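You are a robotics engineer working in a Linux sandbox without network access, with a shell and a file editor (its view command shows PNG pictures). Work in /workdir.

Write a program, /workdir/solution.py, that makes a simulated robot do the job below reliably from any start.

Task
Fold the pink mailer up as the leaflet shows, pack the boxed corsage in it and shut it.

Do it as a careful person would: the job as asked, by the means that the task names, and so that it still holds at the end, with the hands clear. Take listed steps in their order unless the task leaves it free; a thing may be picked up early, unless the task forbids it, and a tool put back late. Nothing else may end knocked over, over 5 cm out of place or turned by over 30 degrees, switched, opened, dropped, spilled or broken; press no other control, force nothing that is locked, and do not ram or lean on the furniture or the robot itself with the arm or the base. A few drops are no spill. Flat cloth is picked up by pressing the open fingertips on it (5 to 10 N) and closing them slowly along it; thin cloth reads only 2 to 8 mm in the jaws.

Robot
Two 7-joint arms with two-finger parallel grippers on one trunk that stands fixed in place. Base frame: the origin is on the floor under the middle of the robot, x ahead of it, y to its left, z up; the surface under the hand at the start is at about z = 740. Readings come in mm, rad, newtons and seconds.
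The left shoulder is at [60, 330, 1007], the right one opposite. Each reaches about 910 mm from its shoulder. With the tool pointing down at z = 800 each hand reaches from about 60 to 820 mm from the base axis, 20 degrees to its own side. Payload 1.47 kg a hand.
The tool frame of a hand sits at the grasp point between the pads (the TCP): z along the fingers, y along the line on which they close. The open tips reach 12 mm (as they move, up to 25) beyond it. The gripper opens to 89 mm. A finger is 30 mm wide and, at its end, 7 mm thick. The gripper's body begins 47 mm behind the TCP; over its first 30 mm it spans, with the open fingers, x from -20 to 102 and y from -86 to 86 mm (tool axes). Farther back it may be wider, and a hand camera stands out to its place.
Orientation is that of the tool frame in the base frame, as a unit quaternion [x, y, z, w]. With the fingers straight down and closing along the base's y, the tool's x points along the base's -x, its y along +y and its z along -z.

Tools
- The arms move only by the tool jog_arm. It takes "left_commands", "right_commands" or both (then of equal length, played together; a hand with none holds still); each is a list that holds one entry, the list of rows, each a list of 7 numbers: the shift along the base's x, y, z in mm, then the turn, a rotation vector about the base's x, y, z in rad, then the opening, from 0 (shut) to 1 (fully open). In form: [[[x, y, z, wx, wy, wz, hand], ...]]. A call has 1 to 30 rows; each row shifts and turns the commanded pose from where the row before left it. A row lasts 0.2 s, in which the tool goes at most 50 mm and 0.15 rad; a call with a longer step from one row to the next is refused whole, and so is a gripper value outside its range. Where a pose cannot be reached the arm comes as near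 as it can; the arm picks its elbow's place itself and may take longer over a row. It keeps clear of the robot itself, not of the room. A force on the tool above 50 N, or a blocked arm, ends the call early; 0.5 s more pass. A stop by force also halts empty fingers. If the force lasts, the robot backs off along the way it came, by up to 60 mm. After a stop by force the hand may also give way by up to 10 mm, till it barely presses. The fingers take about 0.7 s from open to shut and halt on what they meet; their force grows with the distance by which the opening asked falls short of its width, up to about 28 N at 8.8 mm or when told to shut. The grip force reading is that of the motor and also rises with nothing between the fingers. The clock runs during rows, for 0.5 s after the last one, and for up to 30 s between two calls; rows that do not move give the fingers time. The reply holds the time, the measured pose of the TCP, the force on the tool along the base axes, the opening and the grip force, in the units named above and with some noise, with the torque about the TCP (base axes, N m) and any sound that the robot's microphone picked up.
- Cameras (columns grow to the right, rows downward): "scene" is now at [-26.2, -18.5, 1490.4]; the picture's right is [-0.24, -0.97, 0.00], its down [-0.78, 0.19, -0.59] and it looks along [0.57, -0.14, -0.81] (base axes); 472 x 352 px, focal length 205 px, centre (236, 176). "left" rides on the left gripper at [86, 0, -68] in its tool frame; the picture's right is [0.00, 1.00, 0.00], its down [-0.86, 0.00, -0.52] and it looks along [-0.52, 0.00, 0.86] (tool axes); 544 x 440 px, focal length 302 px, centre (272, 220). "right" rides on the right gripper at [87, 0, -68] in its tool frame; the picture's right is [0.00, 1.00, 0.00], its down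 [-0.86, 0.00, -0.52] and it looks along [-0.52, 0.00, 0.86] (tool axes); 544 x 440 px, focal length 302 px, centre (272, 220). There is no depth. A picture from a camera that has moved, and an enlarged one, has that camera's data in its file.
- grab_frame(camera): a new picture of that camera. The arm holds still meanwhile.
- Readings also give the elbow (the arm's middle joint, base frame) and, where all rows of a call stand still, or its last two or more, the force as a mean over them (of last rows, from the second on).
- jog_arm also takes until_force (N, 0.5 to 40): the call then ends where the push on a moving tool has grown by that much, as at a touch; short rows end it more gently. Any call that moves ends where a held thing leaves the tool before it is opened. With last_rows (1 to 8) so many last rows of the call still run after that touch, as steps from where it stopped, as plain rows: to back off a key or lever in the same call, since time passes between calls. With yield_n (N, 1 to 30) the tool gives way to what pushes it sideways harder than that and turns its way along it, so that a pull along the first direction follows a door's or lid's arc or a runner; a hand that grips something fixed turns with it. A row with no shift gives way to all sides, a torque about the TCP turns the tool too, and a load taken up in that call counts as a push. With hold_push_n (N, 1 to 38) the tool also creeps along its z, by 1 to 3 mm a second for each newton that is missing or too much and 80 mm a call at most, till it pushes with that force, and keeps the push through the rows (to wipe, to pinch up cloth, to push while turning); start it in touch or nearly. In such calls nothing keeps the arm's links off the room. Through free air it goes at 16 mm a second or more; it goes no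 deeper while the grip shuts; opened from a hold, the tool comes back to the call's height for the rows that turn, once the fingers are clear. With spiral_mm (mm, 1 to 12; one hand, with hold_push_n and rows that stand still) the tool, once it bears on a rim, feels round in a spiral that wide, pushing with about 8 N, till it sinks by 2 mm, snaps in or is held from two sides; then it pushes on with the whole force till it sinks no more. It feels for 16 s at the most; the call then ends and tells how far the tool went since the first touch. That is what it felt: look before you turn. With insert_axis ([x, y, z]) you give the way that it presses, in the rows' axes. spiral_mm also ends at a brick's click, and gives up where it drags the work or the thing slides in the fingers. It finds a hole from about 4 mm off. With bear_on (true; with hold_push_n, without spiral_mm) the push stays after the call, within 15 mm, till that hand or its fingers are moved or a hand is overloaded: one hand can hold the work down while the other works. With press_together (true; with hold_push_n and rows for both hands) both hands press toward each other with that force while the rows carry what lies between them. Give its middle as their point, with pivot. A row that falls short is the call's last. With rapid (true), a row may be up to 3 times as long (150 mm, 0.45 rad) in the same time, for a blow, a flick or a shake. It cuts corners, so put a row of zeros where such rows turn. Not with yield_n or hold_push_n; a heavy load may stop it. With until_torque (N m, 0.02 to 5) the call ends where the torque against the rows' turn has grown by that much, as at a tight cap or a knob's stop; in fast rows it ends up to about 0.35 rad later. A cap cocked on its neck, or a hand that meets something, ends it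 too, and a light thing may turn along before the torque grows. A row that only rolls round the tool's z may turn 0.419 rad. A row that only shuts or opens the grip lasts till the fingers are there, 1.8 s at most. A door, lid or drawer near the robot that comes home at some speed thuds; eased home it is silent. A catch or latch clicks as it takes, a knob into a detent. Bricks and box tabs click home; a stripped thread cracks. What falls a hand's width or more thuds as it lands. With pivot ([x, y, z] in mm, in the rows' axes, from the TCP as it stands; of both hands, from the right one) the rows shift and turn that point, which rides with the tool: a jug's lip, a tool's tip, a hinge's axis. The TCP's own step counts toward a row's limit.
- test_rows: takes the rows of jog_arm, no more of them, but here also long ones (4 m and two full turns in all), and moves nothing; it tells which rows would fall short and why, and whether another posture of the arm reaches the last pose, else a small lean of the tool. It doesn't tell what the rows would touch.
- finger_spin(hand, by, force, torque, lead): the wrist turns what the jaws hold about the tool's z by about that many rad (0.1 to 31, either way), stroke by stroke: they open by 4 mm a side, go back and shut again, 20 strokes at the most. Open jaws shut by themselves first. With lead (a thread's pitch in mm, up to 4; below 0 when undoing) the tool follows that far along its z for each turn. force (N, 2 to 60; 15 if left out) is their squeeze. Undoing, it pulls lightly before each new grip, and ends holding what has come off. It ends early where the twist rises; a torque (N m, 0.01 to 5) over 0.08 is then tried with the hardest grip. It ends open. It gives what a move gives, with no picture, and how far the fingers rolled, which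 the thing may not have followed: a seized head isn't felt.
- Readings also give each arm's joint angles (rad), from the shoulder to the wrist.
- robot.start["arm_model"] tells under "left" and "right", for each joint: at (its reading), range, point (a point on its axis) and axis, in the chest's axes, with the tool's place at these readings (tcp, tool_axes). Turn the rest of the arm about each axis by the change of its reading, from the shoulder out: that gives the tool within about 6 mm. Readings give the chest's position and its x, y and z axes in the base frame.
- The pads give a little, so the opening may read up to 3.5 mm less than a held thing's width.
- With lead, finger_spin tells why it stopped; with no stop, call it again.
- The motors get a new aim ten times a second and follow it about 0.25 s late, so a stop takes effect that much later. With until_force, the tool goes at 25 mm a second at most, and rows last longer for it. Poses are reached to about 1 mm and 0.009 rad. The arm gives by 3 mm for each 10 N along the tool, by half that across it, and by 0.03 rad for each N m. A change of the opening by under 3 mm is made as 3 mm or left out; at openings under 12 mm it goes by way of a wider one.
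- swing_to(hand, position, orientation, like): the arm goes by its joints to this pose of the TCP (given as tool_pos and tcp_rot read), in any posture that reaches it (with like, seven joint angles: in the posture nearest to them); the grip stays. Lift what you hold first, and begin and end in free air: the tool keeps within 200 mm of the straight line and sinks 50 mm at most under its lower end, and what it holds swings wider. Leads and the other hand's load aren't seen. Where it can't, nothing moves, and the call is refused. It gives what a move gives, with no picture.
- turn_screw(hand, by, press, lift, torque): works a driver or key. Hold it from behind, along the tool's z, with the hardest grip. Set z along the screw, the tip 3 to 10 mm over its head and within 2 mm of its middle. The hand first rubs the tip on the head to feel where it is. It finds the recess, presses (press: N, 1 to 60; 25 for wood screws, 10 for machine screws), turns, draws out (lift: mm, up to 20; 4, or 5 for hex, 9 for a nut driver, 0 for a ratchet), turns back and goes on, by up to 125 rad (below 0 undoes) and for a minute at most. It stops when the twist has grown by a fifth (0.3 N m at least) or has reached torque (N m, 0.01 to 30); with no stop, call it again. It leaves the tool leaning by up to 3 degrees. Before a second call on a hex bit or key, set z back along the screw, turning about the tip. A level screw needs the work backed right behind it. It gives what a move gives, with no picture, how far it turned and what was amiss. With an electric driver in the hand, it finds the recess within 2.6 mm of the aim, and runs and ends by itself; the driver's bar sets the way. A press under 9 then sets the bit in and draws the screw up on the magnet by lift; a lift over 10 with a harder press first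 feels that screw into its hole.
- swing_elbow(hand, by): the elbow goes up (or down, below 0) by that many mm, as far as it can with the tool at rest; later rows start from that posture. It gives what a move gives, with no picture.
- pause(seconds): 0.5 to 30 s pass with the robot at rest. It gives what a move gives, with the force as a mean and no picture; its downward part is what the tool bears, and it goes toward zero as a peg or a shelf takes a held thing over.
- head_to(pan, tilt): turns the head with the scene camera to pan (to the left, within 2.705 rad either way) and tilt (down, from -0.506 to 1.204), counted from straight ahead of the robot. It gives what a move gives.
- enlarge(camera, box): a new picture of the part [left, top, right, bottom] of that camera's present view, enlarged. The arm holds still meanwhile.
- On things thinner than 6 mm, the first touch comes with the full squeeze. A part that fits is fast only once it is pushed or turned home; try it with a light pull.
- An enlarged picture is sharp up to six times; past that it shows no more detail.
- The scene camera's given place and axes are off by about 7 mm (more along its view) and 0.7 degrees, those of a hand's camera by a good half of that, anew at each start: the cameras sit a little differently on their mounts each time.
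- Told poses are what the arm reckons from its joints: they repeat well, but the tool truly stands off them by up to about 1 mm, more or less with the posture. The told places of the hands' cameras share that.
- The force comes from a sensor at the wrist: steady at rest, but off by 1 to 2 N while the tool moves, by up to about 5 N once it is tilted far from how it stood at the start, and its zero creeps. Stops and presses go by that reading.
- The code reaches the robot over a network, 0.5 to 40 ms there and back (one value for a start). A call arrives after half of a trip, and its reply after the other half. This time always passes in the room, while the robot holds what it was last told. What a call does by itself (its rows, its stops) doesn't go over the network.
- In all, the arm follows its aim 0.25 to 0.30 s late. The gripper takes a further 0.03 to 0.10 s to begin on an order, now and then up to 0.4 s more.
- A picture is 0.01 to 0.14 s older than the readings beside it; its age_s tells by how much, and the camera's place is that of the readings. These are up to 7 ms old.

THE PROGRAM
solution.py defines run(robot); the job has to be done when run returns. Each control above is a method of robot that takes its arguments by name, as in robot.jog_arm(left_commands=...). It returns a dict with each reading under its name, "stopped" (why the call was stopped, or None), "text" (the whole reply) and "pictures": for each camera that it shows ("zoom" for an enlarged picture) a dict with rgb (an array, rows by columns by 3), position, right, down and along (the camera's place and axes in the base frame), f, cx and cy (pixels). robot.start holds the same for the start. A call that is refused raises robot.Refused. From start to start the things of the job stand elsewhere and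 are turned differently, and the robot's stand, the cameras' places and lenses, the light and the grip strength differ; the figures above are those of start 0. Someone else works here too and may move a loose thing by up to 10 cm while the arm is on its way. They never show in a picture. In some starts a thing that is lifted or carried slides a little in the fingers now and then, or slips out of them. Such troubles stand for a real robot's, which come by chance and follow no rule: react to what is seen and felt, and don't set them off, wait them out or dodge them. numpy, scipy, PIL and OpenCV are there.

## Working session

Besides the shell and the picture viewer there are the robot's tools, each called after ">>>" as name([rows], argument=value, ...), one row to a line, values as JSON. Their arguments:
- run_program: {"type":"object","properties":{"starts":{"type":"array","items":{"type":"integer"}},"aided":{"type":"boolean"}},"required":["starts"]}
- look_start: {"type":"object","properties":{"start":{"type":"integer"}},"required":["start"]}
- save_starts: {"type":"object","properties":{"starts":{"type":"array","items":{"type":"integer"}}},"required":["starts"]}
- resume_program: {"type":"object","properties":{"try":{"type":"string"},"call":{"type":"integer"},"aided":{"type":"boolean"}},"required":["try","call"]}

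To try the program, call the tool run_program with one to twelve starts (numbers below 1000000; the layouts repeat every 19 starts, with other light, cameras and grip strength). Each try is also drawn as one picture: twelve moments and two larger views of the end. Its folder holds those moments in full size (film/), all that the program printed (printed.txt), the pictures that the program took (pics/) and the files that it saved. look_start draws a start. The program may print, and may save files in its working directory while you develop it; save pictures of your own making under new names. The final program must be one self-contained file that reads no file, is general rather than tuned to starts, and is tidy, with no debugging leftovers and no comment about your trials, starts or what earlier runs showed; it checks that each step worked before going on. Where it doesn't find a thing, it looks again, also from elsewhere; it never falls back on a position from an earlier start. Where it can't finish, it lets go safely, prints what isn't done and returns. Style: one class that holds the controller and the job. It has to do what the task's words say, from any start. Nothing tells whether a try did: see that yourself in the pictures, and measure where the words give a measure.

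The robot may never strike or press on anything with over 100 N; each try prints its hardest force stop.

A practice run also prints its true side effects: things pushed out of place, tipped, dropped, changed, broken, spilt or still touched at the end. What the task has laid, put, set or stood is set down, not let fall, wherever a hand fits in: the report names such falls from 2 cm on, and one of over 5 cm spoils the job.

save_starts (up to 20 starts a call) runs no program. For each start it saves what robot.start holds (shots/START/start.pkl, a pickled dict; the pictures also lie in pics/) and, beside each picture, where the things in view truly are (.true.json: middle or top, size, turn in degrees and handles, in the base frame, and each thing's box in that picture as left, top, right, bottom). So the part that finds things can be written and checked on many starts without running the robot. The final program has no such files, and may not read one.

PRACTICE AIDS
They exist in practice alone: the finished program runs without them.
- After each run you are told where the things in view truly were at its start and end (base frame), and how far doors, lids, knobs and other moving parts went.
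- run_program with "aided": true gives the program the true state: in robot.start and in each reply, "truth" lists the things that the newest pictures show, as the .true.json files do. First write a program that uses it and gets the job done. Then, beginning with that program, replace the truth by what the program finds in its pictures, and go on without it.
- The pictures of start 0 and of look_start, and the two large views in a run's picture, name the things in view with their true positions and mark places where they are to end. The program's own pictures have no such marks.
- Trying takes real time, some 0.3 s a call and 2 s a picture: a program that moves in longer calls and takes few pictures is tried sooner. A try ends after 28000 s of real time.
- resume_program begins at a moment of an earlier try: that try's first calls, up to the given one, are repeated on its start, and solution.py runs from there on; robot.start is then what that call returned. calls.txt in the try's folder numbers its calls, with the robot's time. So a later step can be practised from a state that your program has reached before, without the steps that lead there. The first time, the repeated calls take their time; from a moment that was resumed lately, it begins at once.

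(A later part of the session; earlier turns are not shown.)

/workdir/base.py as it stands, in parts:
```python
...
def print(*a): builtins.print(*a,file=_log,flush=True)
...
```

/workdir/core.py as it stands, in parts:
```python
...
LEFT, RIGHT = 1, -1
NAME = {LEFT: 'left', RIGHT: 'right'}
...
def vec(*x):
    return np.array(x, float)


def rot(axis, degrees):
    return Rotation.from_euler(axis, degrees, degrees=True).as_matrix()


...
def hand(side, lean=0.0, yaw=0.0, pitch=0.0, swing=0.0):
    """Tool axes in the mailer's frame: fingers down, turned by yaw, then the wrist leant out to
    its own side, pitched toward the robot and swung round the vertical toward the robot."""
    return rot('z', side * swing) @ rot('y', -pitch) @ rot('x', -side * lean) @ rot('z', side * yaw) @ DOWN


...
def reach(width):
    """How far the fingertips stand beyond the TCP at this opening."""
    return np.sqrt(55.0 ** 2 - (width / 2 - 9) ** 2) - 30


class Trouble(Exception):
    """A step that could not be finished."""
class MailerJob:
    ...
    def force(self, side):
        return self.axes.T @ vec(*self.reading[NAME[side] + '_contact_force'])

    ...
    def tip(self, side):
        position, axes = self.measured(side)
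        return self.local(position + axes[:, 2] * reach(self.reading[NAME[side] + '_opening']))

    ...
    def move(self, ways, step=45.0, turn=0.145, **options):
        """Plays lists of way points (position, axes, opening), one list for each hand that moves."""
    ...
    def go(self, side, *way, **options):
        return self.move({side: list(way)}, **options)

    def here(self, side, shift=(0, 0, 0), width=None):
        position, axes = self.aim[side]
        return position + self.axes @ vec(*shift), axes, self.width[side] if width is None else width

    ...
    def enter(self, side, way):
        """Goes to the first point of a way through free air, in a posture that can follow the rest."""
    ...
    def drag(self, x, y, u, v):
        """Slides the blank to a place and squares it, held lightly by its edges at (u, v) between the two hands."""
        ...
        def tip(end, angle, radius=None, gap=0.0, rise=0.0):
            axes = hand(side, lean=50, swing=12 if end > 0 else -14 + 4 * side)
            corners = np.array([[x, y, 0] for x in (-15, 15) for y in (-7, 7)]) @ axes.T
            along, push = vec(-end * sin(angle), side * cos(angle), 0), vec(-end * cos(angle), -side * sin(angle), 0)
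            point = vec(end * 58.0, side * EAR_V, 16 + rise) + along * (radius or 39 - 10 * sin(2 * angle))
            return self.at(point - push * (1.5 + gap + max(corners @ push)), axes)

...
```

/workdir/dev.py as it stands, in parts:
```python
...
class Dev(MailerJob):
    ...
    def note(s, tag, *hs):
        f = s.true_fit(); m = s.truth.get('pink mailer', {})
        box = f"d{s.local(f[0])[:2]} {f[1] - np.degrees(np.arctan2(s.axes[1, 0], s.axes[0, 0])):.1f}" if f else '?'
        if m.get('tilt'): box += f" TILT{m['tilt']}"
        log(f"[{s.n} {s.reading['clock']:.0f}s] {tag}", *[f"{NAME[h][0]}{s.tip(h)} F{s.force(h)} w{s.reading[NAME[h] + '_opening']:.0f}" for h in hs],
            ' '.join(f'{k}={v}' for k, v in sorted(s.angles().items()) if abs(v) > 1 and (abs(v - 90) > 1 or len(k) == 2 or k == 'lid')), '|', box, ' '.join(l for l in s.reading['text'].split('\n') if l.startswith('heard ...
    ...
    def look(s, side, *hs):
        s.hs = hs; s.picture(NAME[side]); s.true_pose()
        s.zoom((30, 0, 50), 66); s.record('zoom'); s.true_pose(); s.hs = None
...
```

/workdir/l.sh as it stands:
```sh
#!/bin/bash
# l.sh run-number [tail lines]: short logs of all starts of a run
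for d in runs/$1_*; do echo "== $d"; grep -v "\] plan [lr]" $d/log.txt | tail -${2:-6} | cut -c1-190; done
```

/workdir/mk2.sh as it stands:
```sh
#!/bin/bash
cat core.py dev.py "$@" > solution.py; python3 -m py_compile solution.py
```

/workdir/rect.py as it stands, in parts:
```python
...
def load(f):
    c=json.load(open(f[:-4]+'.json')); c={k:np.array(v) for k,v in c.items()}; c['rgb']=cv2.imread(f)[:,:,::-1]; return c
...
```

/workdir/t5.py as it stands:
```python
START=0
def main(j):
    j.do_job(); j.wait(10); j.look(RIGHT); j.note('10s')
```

```bash
cd /workdir && sed -n 255,470p core.py
```

```text
        self.go(side, over(60, 5), over(12), over(1))
        self.bear(side, push, vec(-0.12 * push - pull, side * 0.04 * push, 0))
        self.note('hold', side)

    def bear(self, side, push, shift, sink=0.0):
        """Presses down and stays so; shift makes up for the way in which the arm gives sideways."""
        press = dict(hold_push_n=push, bear_on=True, insert_axis=[0, 0, -1])
        idle = self.force(side)
        parts = ((0, 0.3), (0.1, 0.6), (0.3, 0.9), (0.6, 1), (0.9, 1), (1, 1), (1, 1), (1, 1)) + ((1, 1),) * int(sink / 3)
        self.go(side, *[self.here(side, shift * across - vec(0, 0, sink * down)) for across, down in parts], **press)
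        ease = (self.force(side) - idle) * vec(0.55, 0.55, 0)
        if np.linalg.norm(ease) > 2:
            self.go(side, *[self.here(side, ease * part) for part in (0.5, 1, 1)], **press)
            shift = shift + ease
        self.strain[side] = shift - vec(0, 0, 0.38 * push)

    def ease(self, side, rise=12.0):
        """Takes the push off a hand that bears down."""
        position, axes = self.measured(side)
        self.aim[side] = position + self.axes @ self.strain.pop(side), axes
        self.go(side, *[(point, axes, self.width[side]) for point in
                        ((position + self.aim[side][0]) / 2, position, position + vec(0, 0, rise))])
        self.settle(side)

    def let_up(self, side):
        self.ease(side)
        self.go(side, self.here(side, (0, 0, 55)), self.here(side, (0, side * 90, 130)))

    def drag(self, x, y, u, v):
        """Slides the blank to a place and squares it, held lightly by its edges at (u, v) between the two hands."""
        def beside(side, gap, height, part=0.0):
            turn = rot('z', self.heading * (1 - part))
            spot = self.origin + (goal - self.origin) * part + turn @ vec(u, side * (v + 15 + gap), height + reach(0))
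            return spot, turn @ hand(side, yaw=90), 0.0

        def slide(side, gap):
            count = int(max(abs(self.heading) / 4, np.linalg.norm(goal - self.origin) / 14)) + 1
            return [beside(side, gap, 0.7, part) for part in (0, 0, *np.linspace(0, 1, count + 1), 1)]

        goal = vec(x, y, self.origin[2])
        for side in NAME:
            self.enter(side, [beside(side, 8, 170), *slide(side, 0), beside(side, 8, 170, 1)])
        self.look(RIGHT)
        for _ in range(4):
            self.move({side: [beside(side, 6, 30), beside(side, 6, 6), beside(side, 5, 0.7)] for side in NAME})
            self.note('beside', LEFT, RIGHT)
            self.move({side: [beside(side, -4, 0.7)] for side in NAME}, step=0.8, until_force=1.5)
            gap = (self.tip(LEFT)[1] - self.tip(RIGHT)[1]) / 2 - v - 15
            self.note(f'touched {gap:.1f}', LEFT, RIGHT)
            self.move({side: slide(side, min(gap, 1.5) - 1.3) for side in NAME})
            self.note('dragged', LEFT, RIGHT)
            self.move({side: [beside(side, 5, 0.7, 1), beside(side, 6, 8, 1), beside(side, 8, 170, 1)] for side in NAME})
            self.origin, self.axes = goal, np.eye(3)
            self.look(RIGHT)
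            self.note(f'drag miss {self.origin - goal} {self.heading:.1f}')
            if np.linalg.norm(goal - self.origin) < 8 and abs(self.heading) < 3:
                return
        raise Trouble('the blank could not be laid straight')

    # ------------------------------------------------------------------ front wall, back wall and ears

    def flick(self, side, hinge, edge, outward, yaw, lead, path, then, width=FULL):
        """Raises a flap that lies flat: a pad presses on its edge and takes it up by friction.
        The path gives the edge's way as shifts from where it lies; then is the way that the hand takes next."""
        outward = vec(*outward, 0)
        axes = Rotation.from_rotvec(1.05 * CARD / width * np.cross([0, 0, 1], outward)).as_matrix() @ hand(side, yaw=yaw)
        radius = path[-1] @ path[-1] / (-2 * path[-1] @ outward)

        def pad(out, shift=(0, 0, 0)):
            return self.at(vec(*edge, 0) + outward * out + shift, axes, width, outward)

        def raised():
            self.look(side, hinge)
            return radius * sin(min(self.fold[hinge], 90)) > 13

        self.enter(side, [pad(7, (0, 0, 130)), pad(7), pad(-lead, path[-1]), pad(15, path[-1] * vec(0, 0, 1)), *then])
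        for more in (0, 1.5, 3, 4.5):
            if raised():
                return
            self.go(side, pad(7, (0, 0, 12)), pad(7, (0, 0, 4)))
            self.go(side, pad(7, (0, 0, -4)), step=1, until_force=2)
            floor = vec(0, 0, self.measured(side)[0][2] - pad(7)[0][2])
            dip = vec(0, 0, -0.8 - 0.3 * lead * max(outward[0], 0))
            way = [pad(-(lead + more) * part, floor + dip * part) for part in (0, 0.5, 1, 1)]
            way += [pad(-lead - more, floor + shift) for shift in (dip + vec(0, 0, 1.5), *path)]
            self.go(side, *way)
            self.note(f'flicked {floor[2]:.1f}', side)
            self.go(side, pad(15, path[-1]), pad(15, path[-1] * vec(0, 0, 1)))
        if not raised():
            raise Trouble(f'the {hinge} could not be raised')

    def fold_until(self, side, hinge, least, fold, leave, dwell):
        """Takes a flap beyond its place, holds it there till the crease sets and looks whether it stays."""
        for _ in range(3):
            self.go(side, *fold())
            self.note(hinge + ' over', side, -side)
            self.wait(dwell)
            self.go(side, *leave())
            self.look(side, hinge)
            self.note(hinge + ' done')
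            if self.fold[hinge] >= least:
                return
        raise Trouble(f'the {hinge} does not stay folded')

    def front_wall(self, side):
        front = vec(-1, 0, 0)

        def pad(angle, radius):
            axes = hand(side, yaw=90, pitch=np.interp(angle, (40, 90), (15, 3)), lean=np.interp(angle, (70, 120), (0, 24)))
            point = vec(-HALF_U - radius * cos(angle) - 1.5 * sin(angle), side * np.interp(angle, (30, 90), (35, 55)),
                        1.5 + radius * sin(angle) - 1.5 * cos(angle) + 15 * abs(axes[2, 0]))
            return self.at(point, axes, FULL, front)

        def fold():
            return [pad(25, 82), pad(4, 68)] + [pad(angle, np.interp(angle, (5, 45), (54, 46))) for angle in range(5, 146, 10)]

        def leave():
            return [*fold()[-2:7:-1], pad(70, 130)]

        path = [vec(58 * (1 - cos(angle)) - ease, 0, 58 * sin(angle)) for angle, ease in ((6, 0), (18, 0), (32, 1), (46, 2), (58, 3))]
        away = self.at(vec(-20, side * 130, 140), hand(side, yaw=95), FULL)
        self.flick(side, 'front wall', (-HALF_U - WALL, side * 35), front[:2], 90, 10.5, path, [*fold(), *leave(), away])
        self.fold_until(side, 'front wall', 70, fold, leave, 7)
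        self.go(side, away)

    def back_wall(self, side):
        """Lifts the lid by a wing, and the back wall with it, as far as the holding hand leaves room."""
        def pad(angle, radius):
            axes = hand(side, yaw=95, pitch=np.interp(angle, (30, 70), (-10, 0)))
            return self.at(vec(HALF_U + radius * cos(angle), side * 108, radius * sin(angle)), axes, FULL, vec(1, 0, 0))

        def fold():
            return [pad(25, 172), pad(2, 168)] + [pad(angle, np.interp(angle, (2, 20, 60), (156, 147, 136)))
                                                  for angle in (2, 5, 10, *range(20, 61, 10), 72)]

        def leave():
            return [pad(55, 138), pad(40, 150), pad(30, 200), pad(45, 270)]

        path = [vec(-156 * (1 - cos(angle)), 0, 156 * sin(angle)) for angle in (2, 7, 15, 24, 33, 42)]
        self.flick(side, 'back wall', (211.0, side * 107.3), (0.97, side * 0.242), 104, 6.0, path, fold() + leave())
        self.fold_until(side, 'back wall', 26, fold, leave, 2)

    def back_over(self, side):
        def pad(angle, out=0.0, up=0.0):
            inward = max(angle, 90)
            point = vec(HALF_U + 221 * cos(angle) - 20 * cos(inward) + out, side * np.interp(angle, (30, 90), (45, 10)),
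                        221 * sin(angle) - 20 * sin(inward) + up)
            return self.at(point, hand(side, np.interp(angle, (30, 100), (14, 0)), 90), FULL, vec(1, 0, 0))

        def fold():
            first = np.clip(self.fold['back wall'] - 5, 22, 70)
            return [pad(first, 12, 60), pad(first, 10)] + [pad(angle) for angle in range(30, 151, 10) if angle > first]

        def leave():
            return [pad(angle) for angle in range(140, 69, -10)] + [pad(70, 0, 65)]

        away = self.at(vec(0, side * 200, 240), hand(side, yaw=90))
        self.enter(side, [pad(27, 5, 90), *fold(), *leave(), away])
        self.look(side, 'back wall')
        self.fold_until(side, 'back wall', 70, fold, leave, 7)
        self.go(side, away)

    def ears(self, side):
        """Sweeps both ears of one side round with the shut fingers."""
        def tip(end, angle, radius=None, gap=0.0, rise=0.0):
            axes = hand(side, lean=50, swing=12 if end > 0 else -14 + 4 * side)
            corners = np.array([[x, y, 0] for x in (-15, 15) for y in (-7, 7)]) @ axes.T
            along, push = vec(-end * sin(angle), side * cos(angle), 0), vec(-end * cos(angle), -side * sin(angle), 0)
            point = vec(end * 58.0, side * EAR_V, 16 + rise) + along * (radius or 39 - 10 * sin(2 * angle))
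            return self.at(point - push * (1.5 + gap + max(corners @ push)), axes)

        def fold(end):
            return [tip(end, 0, 85, 20, 35), tip(end, 0, 36, 20)] + [tip(end, angle) for angle in (*range(0, 157, 15), 162, 162, 162)]

        def leave(end):
            return [tip(end, angle) for angle in (140, 120, 100, 80, 60)] + [tip(end, 20, 100, 0, 35), entry()]

        def entry():
            return self.at(vec(0, side * 190, 105), hand(side, lean=42))

        self.enter(side, [entry(), *fold(-1), *leave(-1), *fold(1), *leave(1)])
        self.look(side)
        for end, name in ((-1, 'front'), (1, 'back')):
            self.fold_until(side, f'{NAME[side]} {name} ear', 72, lambda: fold(end), lambda: leave(end), 6.5)

    def jaws(self, side, z, width, out=0.0):
        """The hand over the middle of a side wall."""
        return self.at(vec(0, side * (EAR_V + out), z), hand(side), width)

    def straddle(self, side):
        """Holds the blank down with a finger on either side of two folded ears."""
        self.enter(side, [self.jaws(side, 150, 56, 70), self.jaws(side, 80, 56, 5), self.jaws(side, 6, 56, 5), self.jaws(side, 130, 30, 70)])
        self.look(side)
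        self.go(side, self.jaws(side, 80, 56, 5), self.jaws(side, 16, 56, 5), self.jaws(side, 6, 56, 5))
        self.bear(side, 25, vec(-2, side * 5, 0))

    def pinch_ears(self, side):
        self.ease(side)
        self.go(side, self.jaws(side, 22, 56, 4), self.jaws(side, 22, 20, 2), *[self.jaws(side, 22, 0)] * 2)
        self.note('gripped', side)

    def slacken(self, side):
        """Lets the pinched ears rise a little, so that the front and back wall do not bind the inner wall between them."""
        position, axes = self.measured(side)
        self.aim[side] = position + self.axes @ self.strain.pop(side), axes
        self.go(side, *[(point, axes, 0.0) for point in
                        ((position + self.aim[side][0]) / 2, position, position + vec(0, 0, 1), position + vec(0, 0, 1.5))])
        self.strain[side] = vec(0, 0, 0)

    def free_ears(self, side):
        self.ease(side)
        self.go(side, *[self.here(side, width=30)] * 2, self.jaws(side, 85, 30), self.jaws(side, 130, 30, 70))

    # ------------------------------------------------------------------ side walls

    def finger(self, side, x, z, lean, width, which):
```

```bash
cd /workdir; ./l.sh 078 30
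```

```text
== runs/078_start0
[12 15s] beside l[ 79.1 162.8   0.3] F[ 0.1 -0.2  0.1] w0 r[  79.8 -162.7    0.4] F[-0.1  0.1  0.5] w0  | d[0. 0.] 0.0 
[13 18s] touched -1.8 l[ 79.2 156.3   0.9] F[-0.   0.8 -0.2] w0 r[  80.2 -156.     0.5] F[ 0.  -0.8  0. ] w0  | d[-0.3 -0.5] 0.2 
[14 21s] dragged l[-96.8 264.8   0.2] F[-2.3  2.5  0.4] w0 r[64.  -2.5  0.9] F[ 1.7 -3.3  0. ] w0  | d[-83.1  91.9] 30.1 
[17 23s] drag miss [1.4 0.7 0. ] -0.9  | d[0. 0.] 0.0 
[23 28s] beside l[ -0.1 236.1   0.7] F[-0.1  0.1 -0.1] w0 r[  -0.5 -236.     0.7] F[-0.   0.3  0.6] w0  | d[ 0. -0.] 0.1 
[24 31s] touched -1.4 l[  0.1 230.2   1.1] F[0.3 0.4 0.1] w0 r[  -0.1 -230.1    0.8] F[ 0.  -0.5 -0.1] w0  | d[ 0.3 -0.7] 0.0 
[25 34s] dragged l[ 42.4 339.9   0.3] F[-0.2  2.8  0. ] w0 r[  50.4 -119.8    0.9] F[-1.3 -4.5  2.9] w0  | d[ 43.4 109.4] 1.3 
[28 36s] drag miss [-3.4 -0.6  0. ] 0.4  | d[0. 0.] -0.0 
real 87
== runs/078_start11
[11 14s] beside l[ 79.4 162.2   0.3] F[0.3 0.3 1.6] w0 r[  79.7 -163.2    1.6] F[0.1 0.  0. ] w0  | d[0. 0.] -0.0 
[12 16s] touched 3.7 l[ 78.9 161.5   0.5] F[-0.2  0.1  0.1] w0 r[  80.1 -161.9    1.6] F[ 0.1  0.1 -0.1] w0  | d[0. 0.] -0.0 
STOP 13 stopped in row 8 (left hand): the force on the tool passed its limit at 50 N (the readings are from after the stop); the
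    left elbow [ 130.1  320.  1296. ] q [ 24.   4. -22. 153.   3.  24. -67.]
    right elbow [ 265.  -219.9 1192. ] q [ 25.  42.  15.  93. -14.  47. -69.]
TROUBLE stop
[13 18s] end l[109.3 110.4   0.7] F[-3.   0.9  6.3] w0 r[  37.4 -198.1    1.6] F[ 0.1 -0.2  0.1] w0  | d[ -3.8 -29.7] -10.2 
real 32
```

```bash
cd /workdir && python3 - <<'EOF'
import re
s=open('core.py').read()
a=s.index("    def drag(self, x, y, u, v):"); b=s.index("    # ------------------------------------------------------------------ front wall, back wall and ears")
new='''    def drag(self, x, y, u, v):
        """Slides the blank to a place and squares it, held lightly by its edges at (u, v) between the two hands."""
        def beside(side, gap, height, part=0.0):
            turn = rot('z', self.heading * (1 - part))
            spot = self.origin + (goal - self.origin) * part + turn @ vec(u, side * (v + 15 + gap), floor[side] + height + reach(0))
            return spot, turn @ hand(side, yaw=90), 0.0

        def slide(side, gap):
            count = int(max(abs(self.heading) / 3, np.linalg.norm(goal - self.origin) / 11)) + 1
            return [beside(side, gap, 1.4, part) for part in (*np.linspace(0, 1, count + 1), 1)]

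        goal, floor = vec(x, y, self.origin[2]), dict.fromkeys(NAME, 0.0)
        for side in NAME:
            self.enter(side, [beside(side, 8, 170), *slide(side, 0), beside(side, 8, 170, 1)])
        self.look(RIGHT)
        for _ in range(4):
            self.move({side: [beside(side, 7, 170), beside(side, 7, 30), beside(side, 7, 4)] for side in NAME})
            idle = {side: self.force(side) for side in NAME}
            for side in NAME:
                self.go(side, beside(side, 7, -4), step=1, until_force=2)
                floor[side] = np.clip(self.tip(side)[2], -2, 2)
            self.move({side: [beside(side, 7, 2.5), beside(side, 2, 1.4)] for side in NAME}, step=3)
            for gap in (-2, -3, -4):
                self.move({side: [beside(side, gap, 1.4)] * 2 for side in NAME}, step=2)
                self.note(f'squeeze {gap} floor {floor[LEFT]:.1f} {floor[RIGHT]:.1f}', LEFT, RIGHT)
                if sum(side * (self.force(side) - idle[side])[1] for side in NAME) > 3:
                    break
            self.move({side: slide(side, gap) for side in NAME})
            self.note('dragged', LEFT, RIGHT)
            self.origin, self.axes = goal, np.eye(3)
            self.move({side: [self.here(side, (0, side * 8, up)) for up in (1, 8, 170)] for side in NAME})
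            self.look(RIGHT)
            self.note(f'drag miss {self.origin - goal} {self.heading:.1f}')
            if np.linalg.norm(goal - self.origin) < 8 and abs(self.heading) < 3:
                return
        raise Trouble('the blank could not be laid straight')

'''
open('core.py','w').write(s[:a]+new+s[b:])
EOF
./mk2.sh t5.py; python3 -c "
import pickle; P=pickle.load(open('poses.pkl','rb')); 
for k in range(19): print(k, [round(float(x),1) for x in P[k]])"
```

```text
0 [456.4, -21.1, -0.5]
1 [421.4, 31.7, 0.6]
2 [451.2, 28.2, 0.5]
3 [343.8, 88.7, -0.1]
4 [466.7, 86.3, 0.0]
5 [426.5, 211.4, 0.3]
6 [357.9, -0.7, 0.4]
7 [314.6, 138.2, 0.0]
8 [320.1, 156.5, -0.4]
9 [389.7, 39.5, -0.5]
10 [292.3, 51.9, -0.1]
11 [392.6, 168.0, 0.7]
12 [428.1, 39.9, 0.2]
13 [405.1, 43.6, 0.2]
14 [439.5, -23.7, 0.4]
15 [361.7, 99.9, 0.7]
16 [471.2, 84.2, -0.2]
17 [472.5, 172.1, -0.3]
18 [344.9, 194.0, 0.7]
```

>>> run_program(starts=[0,11,7,17], aided=true)

```text
start 0: the program ran to its end; ended at 268 s after 173 calls; force stops 0; side effects: mailer is still touched; mailer left side is still touched; picture: runs/079_start0/film.png
truly, at the start (base frame, mm): pink mailer middle [456.0, -21.0, 741.0], turned -121.0 degrees; boxed corsage middle [683.0, -283.0, 757.0], turned 43.0 degrees; pink mailer inside top [460.0, -23.0, 743.0], turned -121.0 degrees; pink mailer left front ear middle [442.0, 121.0, 741.0], turned to -0.0 degrees (shut 90.0, open 0.0); pink mailer left outer wall middle [519.0, 85.0, 741.0], turned to -0.0 degrees (shut 90.0, open 0.0); pink mailer left wall top middle [536.0, 113.0, 741.0], turned to 0.0 degrees (shut 90.0, open 0.0); pink mailer left inner wall middle [552.0, 141.0, 741.0], turned to 0.0 degrees (shut 90.0, open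 0.0); pink mailer front wall middle [382.0, 22.0, 741.0], turned to 0.0 degrees (shut 90.0, open 0.0); pink mailer right inner wall middle [361.0, -183.0, 741.0], turned to 0.0 degrees (shut 90.0, open 0.0); pink mailer right wall top middle [377.0, -155.0, 741.0], turned to 0.0 degrees (shut 90.0, open 0.0); pink mailer left back ear middle [588.0, 35.0, 741.0], turned to 0.0 degrees (shut 90.0, open 0.0); pink mailer right back ear middle [471.0, -163.0, 741.0], turned to 0.0 degrees (shut 90.0, open 0.0); pink mailer right outer wall middle [394.0, -127.0, 741.0], turned to -0.0 degrees (shut 90.0, open 0.0); pink mailer right lid wing middle [551.0, -198.0, 741.0], turned to 0.0 degrees (shut 90.0, open 0.0); pink mailer back wall middle [530.0, -65.0, 741.0], turned to -0.0 degrees (shut 90.0, open 0.0); pink mailer right front ear middle [325.0, -77.0, 741.0], turned to -0.0 degrees (shut 90.0, open 0.0)
truly, at the end (base frame, mm): pink mailer middle [431.0, 211.0, 741.0], turned -90.0 degrees; pink mailer inside top [435.0, 211.0, 743.0], turned -90.0 degrees; pink mailer left outer wall middle [431.0, 334.0, 741.0], turned to -0.0 degrees (shut 90.0, open 0.0); pink mailer left front ear middle [391.0, 299.0, 776.0], turned to 93.6 degrees (shut 90.0, open 0.0); pink mailer left back ear middle [472.0, 300.0, 776.0], turned to 92.7 degrees (shut 90.0, open 0.0); pink mailer left wall top middle [431.0, 367.0, 741.0], turned to 0.3 degrees (shut 90.0, open 0.0); pink mailer left inner wall middle [431.0, 399.0, 742.0], turned to -0.1 degrees (shut 90.0, open 0.0); pink mailer front wall middle [367.0, 211.0, 770.0], turned to 73.6 degrees (shut 90.0, open 0.0); pink mailer back wall middle [497.0, 211.0, 770.0], turned to 72.8 degrees (shut 90.0, open 0.0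); pink mailer left lid wing middle [516.0, 315.0, 853.0], turned to 0.0 degrees (shut 90.0, open 0.0); pink mailer right inner wall middle [431.0, 23.0, 742.0], turned to -0.0 degrees (shut 90.0, open 0.0); pink mailer right wall top middle [431.0, 55.0, 742.0], turned to 0.2 degrees (shut 90.0, open 0.0); pink mailer right lid wing middle [516.0, 108.0, 853.0], turned to 1.2 degrees (shut 90.0, open 0.0); pink mailer right back ear middle [497.0, 96.0, 768.0], turned to -1.0 degrees (shut 90.0, open 0.0); pink mailer right outer wall middle [431.0, 88.0, 741.0], turned to -0.0 degrees (shut 90.0, open 0.0); pink mailer right front ear middle [391.0, 123.0, 776.0], turned to 93.6 degrees (shut 90.0, open 0.0)
truly, parts that move: pink mailer left front ear turns from 90 (shut) to 0 (open) degrees: -0 at the start, -11.5 to 158.9 on the way, 93.6 at the end; pink mailer left outer wall turns from 90 (shut) to 0 (open) degrees: -0 at the start, -0.1 to 0.7 on the way, -0 at the end; pink mailer left wall top turns from 90 (shut) to 0 (open) degrees: 0 at the start, -0.1 to 0.9 on the way, 0.3 at the end; pink mailer left inner wall turns from 90 (shut) to 0 (open) degrees: 0 at the start, -0.2 to 0 on the way, -0.1 at the end; pink mailer front wall turns from 90 (shut) to 0 (open) degrees: 0 at the start, 0 to 140.4 on the way, 73.6 at the end; pink mailer right inner wall turns from 90 (shut) to 0 (open) degrees: 0 at the start, 0 to 0 on the way, -0 at the end; pink mailer right wall top turns from 90 (shut) to 0 (open) degrees: 0 at the start, 0 to 0.4 on the way, 0.2 at the end; pink mailer left back ear turns from 90 (shut) to 0 (open) degrees: 0 at the start, -3.2 to 157.2 on the way, 92.7 at the end

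start 11: the program ran to its end; ended at 249 s after 155 calls; force stops 0; side effects: mailer is still touched; mailer left side is still touched; picture: runs/079_start11/film.png
truly, at the start (base frame, mm): pink mailer middle [393.0, 168.0, 741.0], turned -52.0 degrees; boxed corsage middle [565.0, -144.0, 757.0], turned 178.0 degrees; pink mailer inside top [396.0, 170.0, 743.0], turned -52.0 degrees; pink mailer right inner wall middle [509.0, 20.0, 741.0], turned to 0.0 degrees (shut 90.0, open 0.0); pink mailer right wall top middle [489.0, 45.0, 741.0], turned to 0.0 degrees (shut 90.0, open 0.0); pink mailer right front ear middle [397.0, 25.0, 741.0], turned to -0.0 degrees (shut 90.0, open 0.0); pink mailer right outer wall middle [469.0, 71.0, 741.0], turned to -0.0 degrees (shut 90.0, open 0.0); pink mailer left back ear middle [388.0, 311.0, 741.0], turned to 0.0 degrees (shut 90.0, open 0.0); pink mailer left outer wall middle [317.0, 265.0, 741.0], turned to -0.0 degrees (shut 90.0, open 0.0); pink mailer back wall middle [460.0, 221.0, 741.0], turned to -0.0 degrees (shut 90.0, open 0.0); mailer leaflet middle [809.0, 23.0, 873.0], turned -109.0 degrees; pink mailer left wall top middle [296.0, 290.0, 741.0], turned to 0.0 degrees (shut 90.0, open 0.0); pink mailer left inner wall middle [276.0, 316.0, 741.0], turned to 0.0 degrees (shut 90.0, open 0.0); pink mailer left lid wing middle [463.0, 355.0, 741.0], turned to 0.0 degrees (shut 90.0, open 0.0); pink mailer left front ear middle [255.0, 206.0, 741.0], turned to -0.0 degrees (shut 90.0, open 0.0); pink mailer lid middle [527.0, 273.0, 741.0], turned to -0.0 degrees (shut 90.0, open 0.0)
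truly, at the end (base frame, mm): pink mailer middle [429.0, 210.0, 741.0], turned -90.0 degrees; boxed corsage middle [565.0, -144.0, 757.0], turned 178.0 degrees; pink mailer inside top [433.0, 210.0, 743.0], turned -90.0 degrees; pink mailer left outer wall middle [429.0, 333.0, 741.0], turned to -0.0 degrees (shut 90.0, open 0.0); pink mailer left front ear middle [388.0, 298.0, 776.0], turned to 94.0 degrees (shut 90.0, open 0.0); pink mailer left back ear middle [470.0, 299.0, 776.0], turned to 92.4 degrees (shut 90.0, open 0.0); pink mailer left wall top middle [429.0, 366.0, 741.0], turned to 0.3 degrees (shut 90.0, open 0.0); pink mailer left inner wall middle [429.0, 398.0, 742.0], turned to -0.0 degrees (shut 90.0, open 0.0); pink mailer front wall middle [364.0, 210.0, 770.0], turned to 73.7 degrees (shut 90.0, open 0.0); pink mailer back wall middle [494.0, 210.0, 770.0], turned to 73.5 degrees (shut 90.0, open 0.0); pink mailer right inner wall middle [429.0, 22.0, 742.0], turned to 0.0 degrees (shut 90.0, open 0.0); pink mailer left lid wing middle [511.0, 314.0, 853.0], turned to 0.0 degrees (shut 90.0, open 0.0); pink mailer right wall top middle [429.0, 54.0, 742.0], turned to 0.2 degrees (shut 90.0, open 0.0); pink mailer right lid wing middle [511.0, 107.0, 853.0], turned to 1.2 degrees (shut 90.0, open 0.0); pink mailer right back ear middle [494.0, 95.0, 768.0], turned to -1.0 degrees (shut 90.0, open 0.0); pink mailer right outer wall middle [429.0, 87.0, 741.0], turned to -0.0 degrees (shut 90.0, open 0.0)
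truly, parts that move: pink mailer right inner wall turns from 90 (shut) to 0 (open) degrees: 0 at the start, 0 to 0 on the way, 0 at the end; pink mailer right wall top turns from 90 (shut) to 0 (open) degrees: 0 at the start, 0 to 0.4 on the way, 0.2 at the end; pink mailer right front ear turns from 90 (shut) to 0 (open) degrees: -0 at the start, -9.2 to 156.8 on the way, 156.2 at the end; pink mailer right outer wall turns from 90 (shut) to 0 (open) degrees: -0 at the start, -0.1 to 0.4 on the way, -0 at the end; pink mailer left back ear turns from 90 (shut) to 0 (open) degrees: 0 at the start, -3.7 to 156.7 on the way, 92.4 at the end; pink mailer left outer wall turns from 90 (shut) to 0 (open) degrees: -0 at the start, -0.1 to 0.4 on the way, -0 at the end; pink mailer back wall turns from 90 (shut) to 0 (open) degrees: -0 at the start, -0 to 137.1 on the way, 73.5 at the end; pink mailer left wall top turns from 90 (shut) to 0 (open) degrees: 0 at the start, 0 to 1.1 on the way, 0.3 at the end

start 7: the program ran to its end; ended at 248 s after 158 calls; force stops 0; side effects: mailer is still touched; mailer left side is still touched; picture: runs/079_start7/film.png
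truly, at the start (base frame, mm): pink mailer middle [315.0, 138.0, 741.0], turned -87.0 degrees; boxed corsage middle [470.0, -75.0, 757.0], turned -123.0 degrees; pink mailer inside top [319.0, 138.0, 743.0], turned -87.0 degrees; pink mailer right lid wing middle [490.0, 43.0, 741.0], turned to 0.0 degrees (shut 90.0, open 0.0); pink mailer right back ear middle [404.0, 27.0, 741.0], turned to 0.0 degrees (shut 90.0, open 0.0); pink mailer left back ear middle [394.0, 257.0, 741.0], turned to 0.0 degrees (shut 90.0, open 0.0); pink mailer left lid wing middle [481.0, 250.0, 741.0], turned to 0.0 degrees (shut 90.0, open 0.0); pink mailer left inner wall middle [306.0, 326.0, 741.0], turned to 0.0 degrees (shut 90.0, open 0.0); pink mailer right inner wall middle [323.0, -50.0, 741.0], turned to 0.0 degrees (shut 90.0, open 0.0); pink mailer left wall top middle [307.0, 294.0, 741.0], turned to 0.0 degrees (shut 90.0, open 0.0); pink mailer right wall top middle [322.0, -17.0, 741.0], turned to 0.0 degrees (shut 90.0, open 0.0); pink mailer left outer wall middle [309.0, 261.0, 741.0], turned to -0.0 degrees (shut 90.0, open 0.0); pink mailer right outer wall middle [320.0, 15.0, 741.0], turned to -0.0 degrees (shut 90.0, open 0.0); mailer leaflet middle [738.0, 122.0, 873.0], turned -104.0 degrees; pink mailer lid middle [485.0, 146.0, 741.0], turned to -0.0 degrees (shut 90.0, open 0.0); pink mailer tuck flap middle [565.0, 150.0, 741.0], turned to -0.0 degrees (shut 90.0, open 0.0)
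truly, at the end (base frame, mm): pink mailer middle [429.0, 211.0, 741.0], turned -90.0 degrees; boxed corsage middle [470.0, -75.0, 757.0], turned -123.0 degrees; pink mailer inside top [433.0, 211.0, 743.0], turned -90.0 degrees; pink mailer left outer wall middle [429.0, 334.0, 741.0], turned to -0.0 degrees (shut 90.0, open 0.0); pink mailer left front ear middle [388.0, 300.0, 776.0], turned to 93.4 degrees (shut 90.0, open 0.0); pink mailer left back ear middle [470.0, 300.0, 776.0], turned to 93.3 degrees (shut 90.0, open 0.0); pink mailer left wall top middle [428.0, 367.0, 741.0], turned to 0.3 degrees (shut 90.0, open 0.0); pink mailer left inner wall middle [428.0, 399.0, 742.0], turned to -0.0 degrees (shut 90.0, open 0.0); pink mailer front wall middle [364.0, 211.0, 769.0], turned to 73.2 degrees (shut 90.0, open 0.0); pink mailer back wall middle [494.0, 211.0, 770.0], turned to 72.3 degrees (shut 90.0, open 0.0); pink mailer right inner wall middle [429.0, 23.0, 742.0], turned to 0.0 degrees (shut 90.0, open 0.0); pink mailer left lid wing middle [514.0, 315.0, 852.0], turned to 0.0 degrees (shut 90.0, open 0.0); pink mailer right wall top middle [429.0, 55.0, 742.0], turned to 0.3 degrees (shut 90.0, open 0.0); pink mailer right lid wing middle [513.0, 108.0, 853.0], turned to 1.2 degrees (shut 90.0, open 0.0); pink mailer right back ear middle [494.0, 96.0, 768.0], turned to -1.0 degrees (shut 90.0, open 0.0); pink mailer right outer wall middle [429.0, 88.0, 741.0], turned to -0.0 degrees (shut 90.0, open 0.0)
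truly, parts that move: pink mailer right lid wing turns from 90 (shut) to 0 (open) degrees: 0 at the start, 0 to 3.2 on the way, 1.2 at the end; pink mailer right back ear turns from 90 (shut) to 0 (open) degrees: 0 at the start, -1.1 to 1.1 on the way, -1 at the end; pink mailer left back ear turns from 90 (shut) to 0 (open) degrees: 0 at the start, -3.5 to 158.2 on the way, 93.3 at the end; pink mailer left lid wing turns from 90 (shut) to 0 (open) degrees: 0 at the start, 0 to 0 on the way, 0 at the end; pink mailer left inner wall turns from 90 (shut) to 0 (open) degrees: 0 at the start, 0 to 0 on the way, -0 at the end; pink mailer right inner wall turns from 90 (shut) to 0 (open) degrees: 0 at the start, 0 to 0 on the way, 0 at the end; pink mailer left wall top turns from 90 (shut) to 0 (open) degrees: 0 at the start, 0 to 1.1 on the way, 0.3 at the end; pink mailer right wall top turns from 90 (shut) to 0 (open) degrees: 0 at the start, -0.1 to 0.4 on the way, 0.3 at the end

start 17: the program ran to its end; ended at 254 s after 157 calls; force stops 0; side effects: mailer is still touched; mailer left side is still touched; picture: runs/079_start17/film.png
truly, at the start (base frame, mm): pink mailer middle [473.0, 172.0, 741.0], turned -106.0 degrees; boxed corsage middle [587.0, -150.0, 757.0], turned -60.0 degrees; pink mailer inside top [476.0, 171.0, 743.0], turned -106.0 degrees; pink mailer left front ear middle [422.0, 306.0, 741.0], turned to -0.0 degrees (shut 90.0, open 0.0); pink mailer right inner wall middle [421.0, -9.0, 741.0], turned to 0.0 degrees (shut 90.0, open 0.0); pink mailer front wall middle [390.0, 195.0, 741.0], turned to 0.0 degrees (shut 90.0, open 0.0); pink mailer right wall top middle [430.0, 22.0, 741.0], turned to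 0.0 degrees (shut 90.0, open 0.0); pink mailer left outer wall middle [506.0, 290.0, 741.0], turned to -0.0 degrees (shut 90.0, open 0.0); pink mailer right outer wall middle [439.0, 54.0, 741.0], turned to -0.0 degrees (shut 90.0, open 0.0); pink mailer left wall top middle [515.0, 322.0, 741.0], turned to 0.0 degrees (shut 90.0, open 0.0); pink mailer right front ear middle [360.0, 85.0, 741.0], turned to -0.0 degrees (shut 90.0, open 0.0); pink mailer left inner wall middle [524.0, 353.0, 741.0], turned to 0.0 degrees (shut 90.0, open 0.0); pink mailer right back ear middle [523.0, 39.0, 741.0], turned to 0.0 degrees (shut 90.0, open 0.0); pink mailer left back ear middle [585.0, 260.0, 741.0], turned to 0.0 degrees (shut 90.0, open 0.0); pink mailer back wall middle [555.0, 149.0, 741.0], turned to -0.0 degrees (shut 90.0, open 0.0); pink mailer right lid wing middle [609.0, 26.0, 741.0], turned to 0.0 degrees (shut 90.0, open 0.0)
truly, at the end (base frame, mm): pink mailer middle [430.0, 213.0, 741.0], turned -90.0 degrees; pink mailer inside top [434.0, 213.0, 743.0], turned -90.0 degrees; pink mailer left outer wall middle [430.0, 336.0, 741.0], turned to -0.0 degrees (shut 90.0, open 0.0); pink mailer left front ear middle [389.0, 302.0, 776.0], turned to 92.1 degrees (shut 90.0, open 0.0); pink mailer left back ear middle [471.0, 301.0, 776.0], turned to 93.6 degrees (shut 90.0, open 0.0); pink mailer left wall top middle [430.0, 369.0, 741.0], turned to 0.3 degrees (shut 90.0, open 0.0); pink mailer left inner wall middle [430.0, 401.0, 742.0], turned to 0.0 degrees (shut 90.0, open 0.0); pink mailer front wall middle [365.0, 213.0, 769.0], turned to 73.2 degrees (shut 90.0, open 0.0); pink mailer back wall middle [496.0, 213.0, 770.0], turned to 72.6 degrees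 (shut 90.0, open 0.0); pink mailer right inner wall middle [431.0, 24.0, 742.0], turned to 0.0 degrees (shut 90.0, open 0.0); pink mailer left lid wing middle [515.0, 316.0, 853.0], turned to 0.0 degrees (shut 90.0, open 0.0); pink mailer right wall top middle [431.0, 57.0, 742.0], turned to 0.2 degrees (shut 90.0, open 0.0); pink mailer right lid wing middle [515.0, 109.0, 853.0], turned to 1.2 degrees (shut 90.0, open 0.0); pink mailer right outer wall middle [431.0, 90.0, 741.0], turned to -0.0 degrees (shut 90.0, open 0.0); pink mailer right back ear middle [496.0, 98.0, 768.0], turned to -1.0 degrees (shut 90.0, open 0.0); pink mailer right front ear middle [390.0, 124.0, 776.0], turned to 92.8 degrees (shut 90.0, open 0.0)
truly, parts that move: pink mailer left front ear turns from 90 (shut) to 0 (open) degrees: -0 at the start, -8 to 157 on the way, 92.1 at the end; pink mailer right inner wall turns from 90 (shut) to 0 (open) degrees: 0 at the start, 0 to 0 on the way, 0 at the end; pink mailer front wall turns from 90 (shut) to 0 (open) degrees: 0 at the start, 0 to 138.7 on the way, 73.2 at the end; pink mailer right wall top turns from 90 (shut) to 0 (open) degrees: 0 at the start, -0.1 to 0.4 on the way, 0.2 at the end; pink mailer left outer wall turns from 90 (shut) to 0 (open) degrees: -0 at the start, -0.1 to 0.5 on the way, -0 at the end; pink mailer right outer wall turns from 90 (shut) to 0 (open) degrees: -0 at the start, -0.1 to 0.6 on the way, -0 at the end; pink mailer left wall top turns from 90 (shut) to 0 (open) degrees: 0 at the start, 0 to 1 on the way, 0.3 at the end; pink mailer right front ear turns from 90 (shut) to 0 (open) degrees: -0 at the start, -8 to 156.6 on the way, 92.8 at the end
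```

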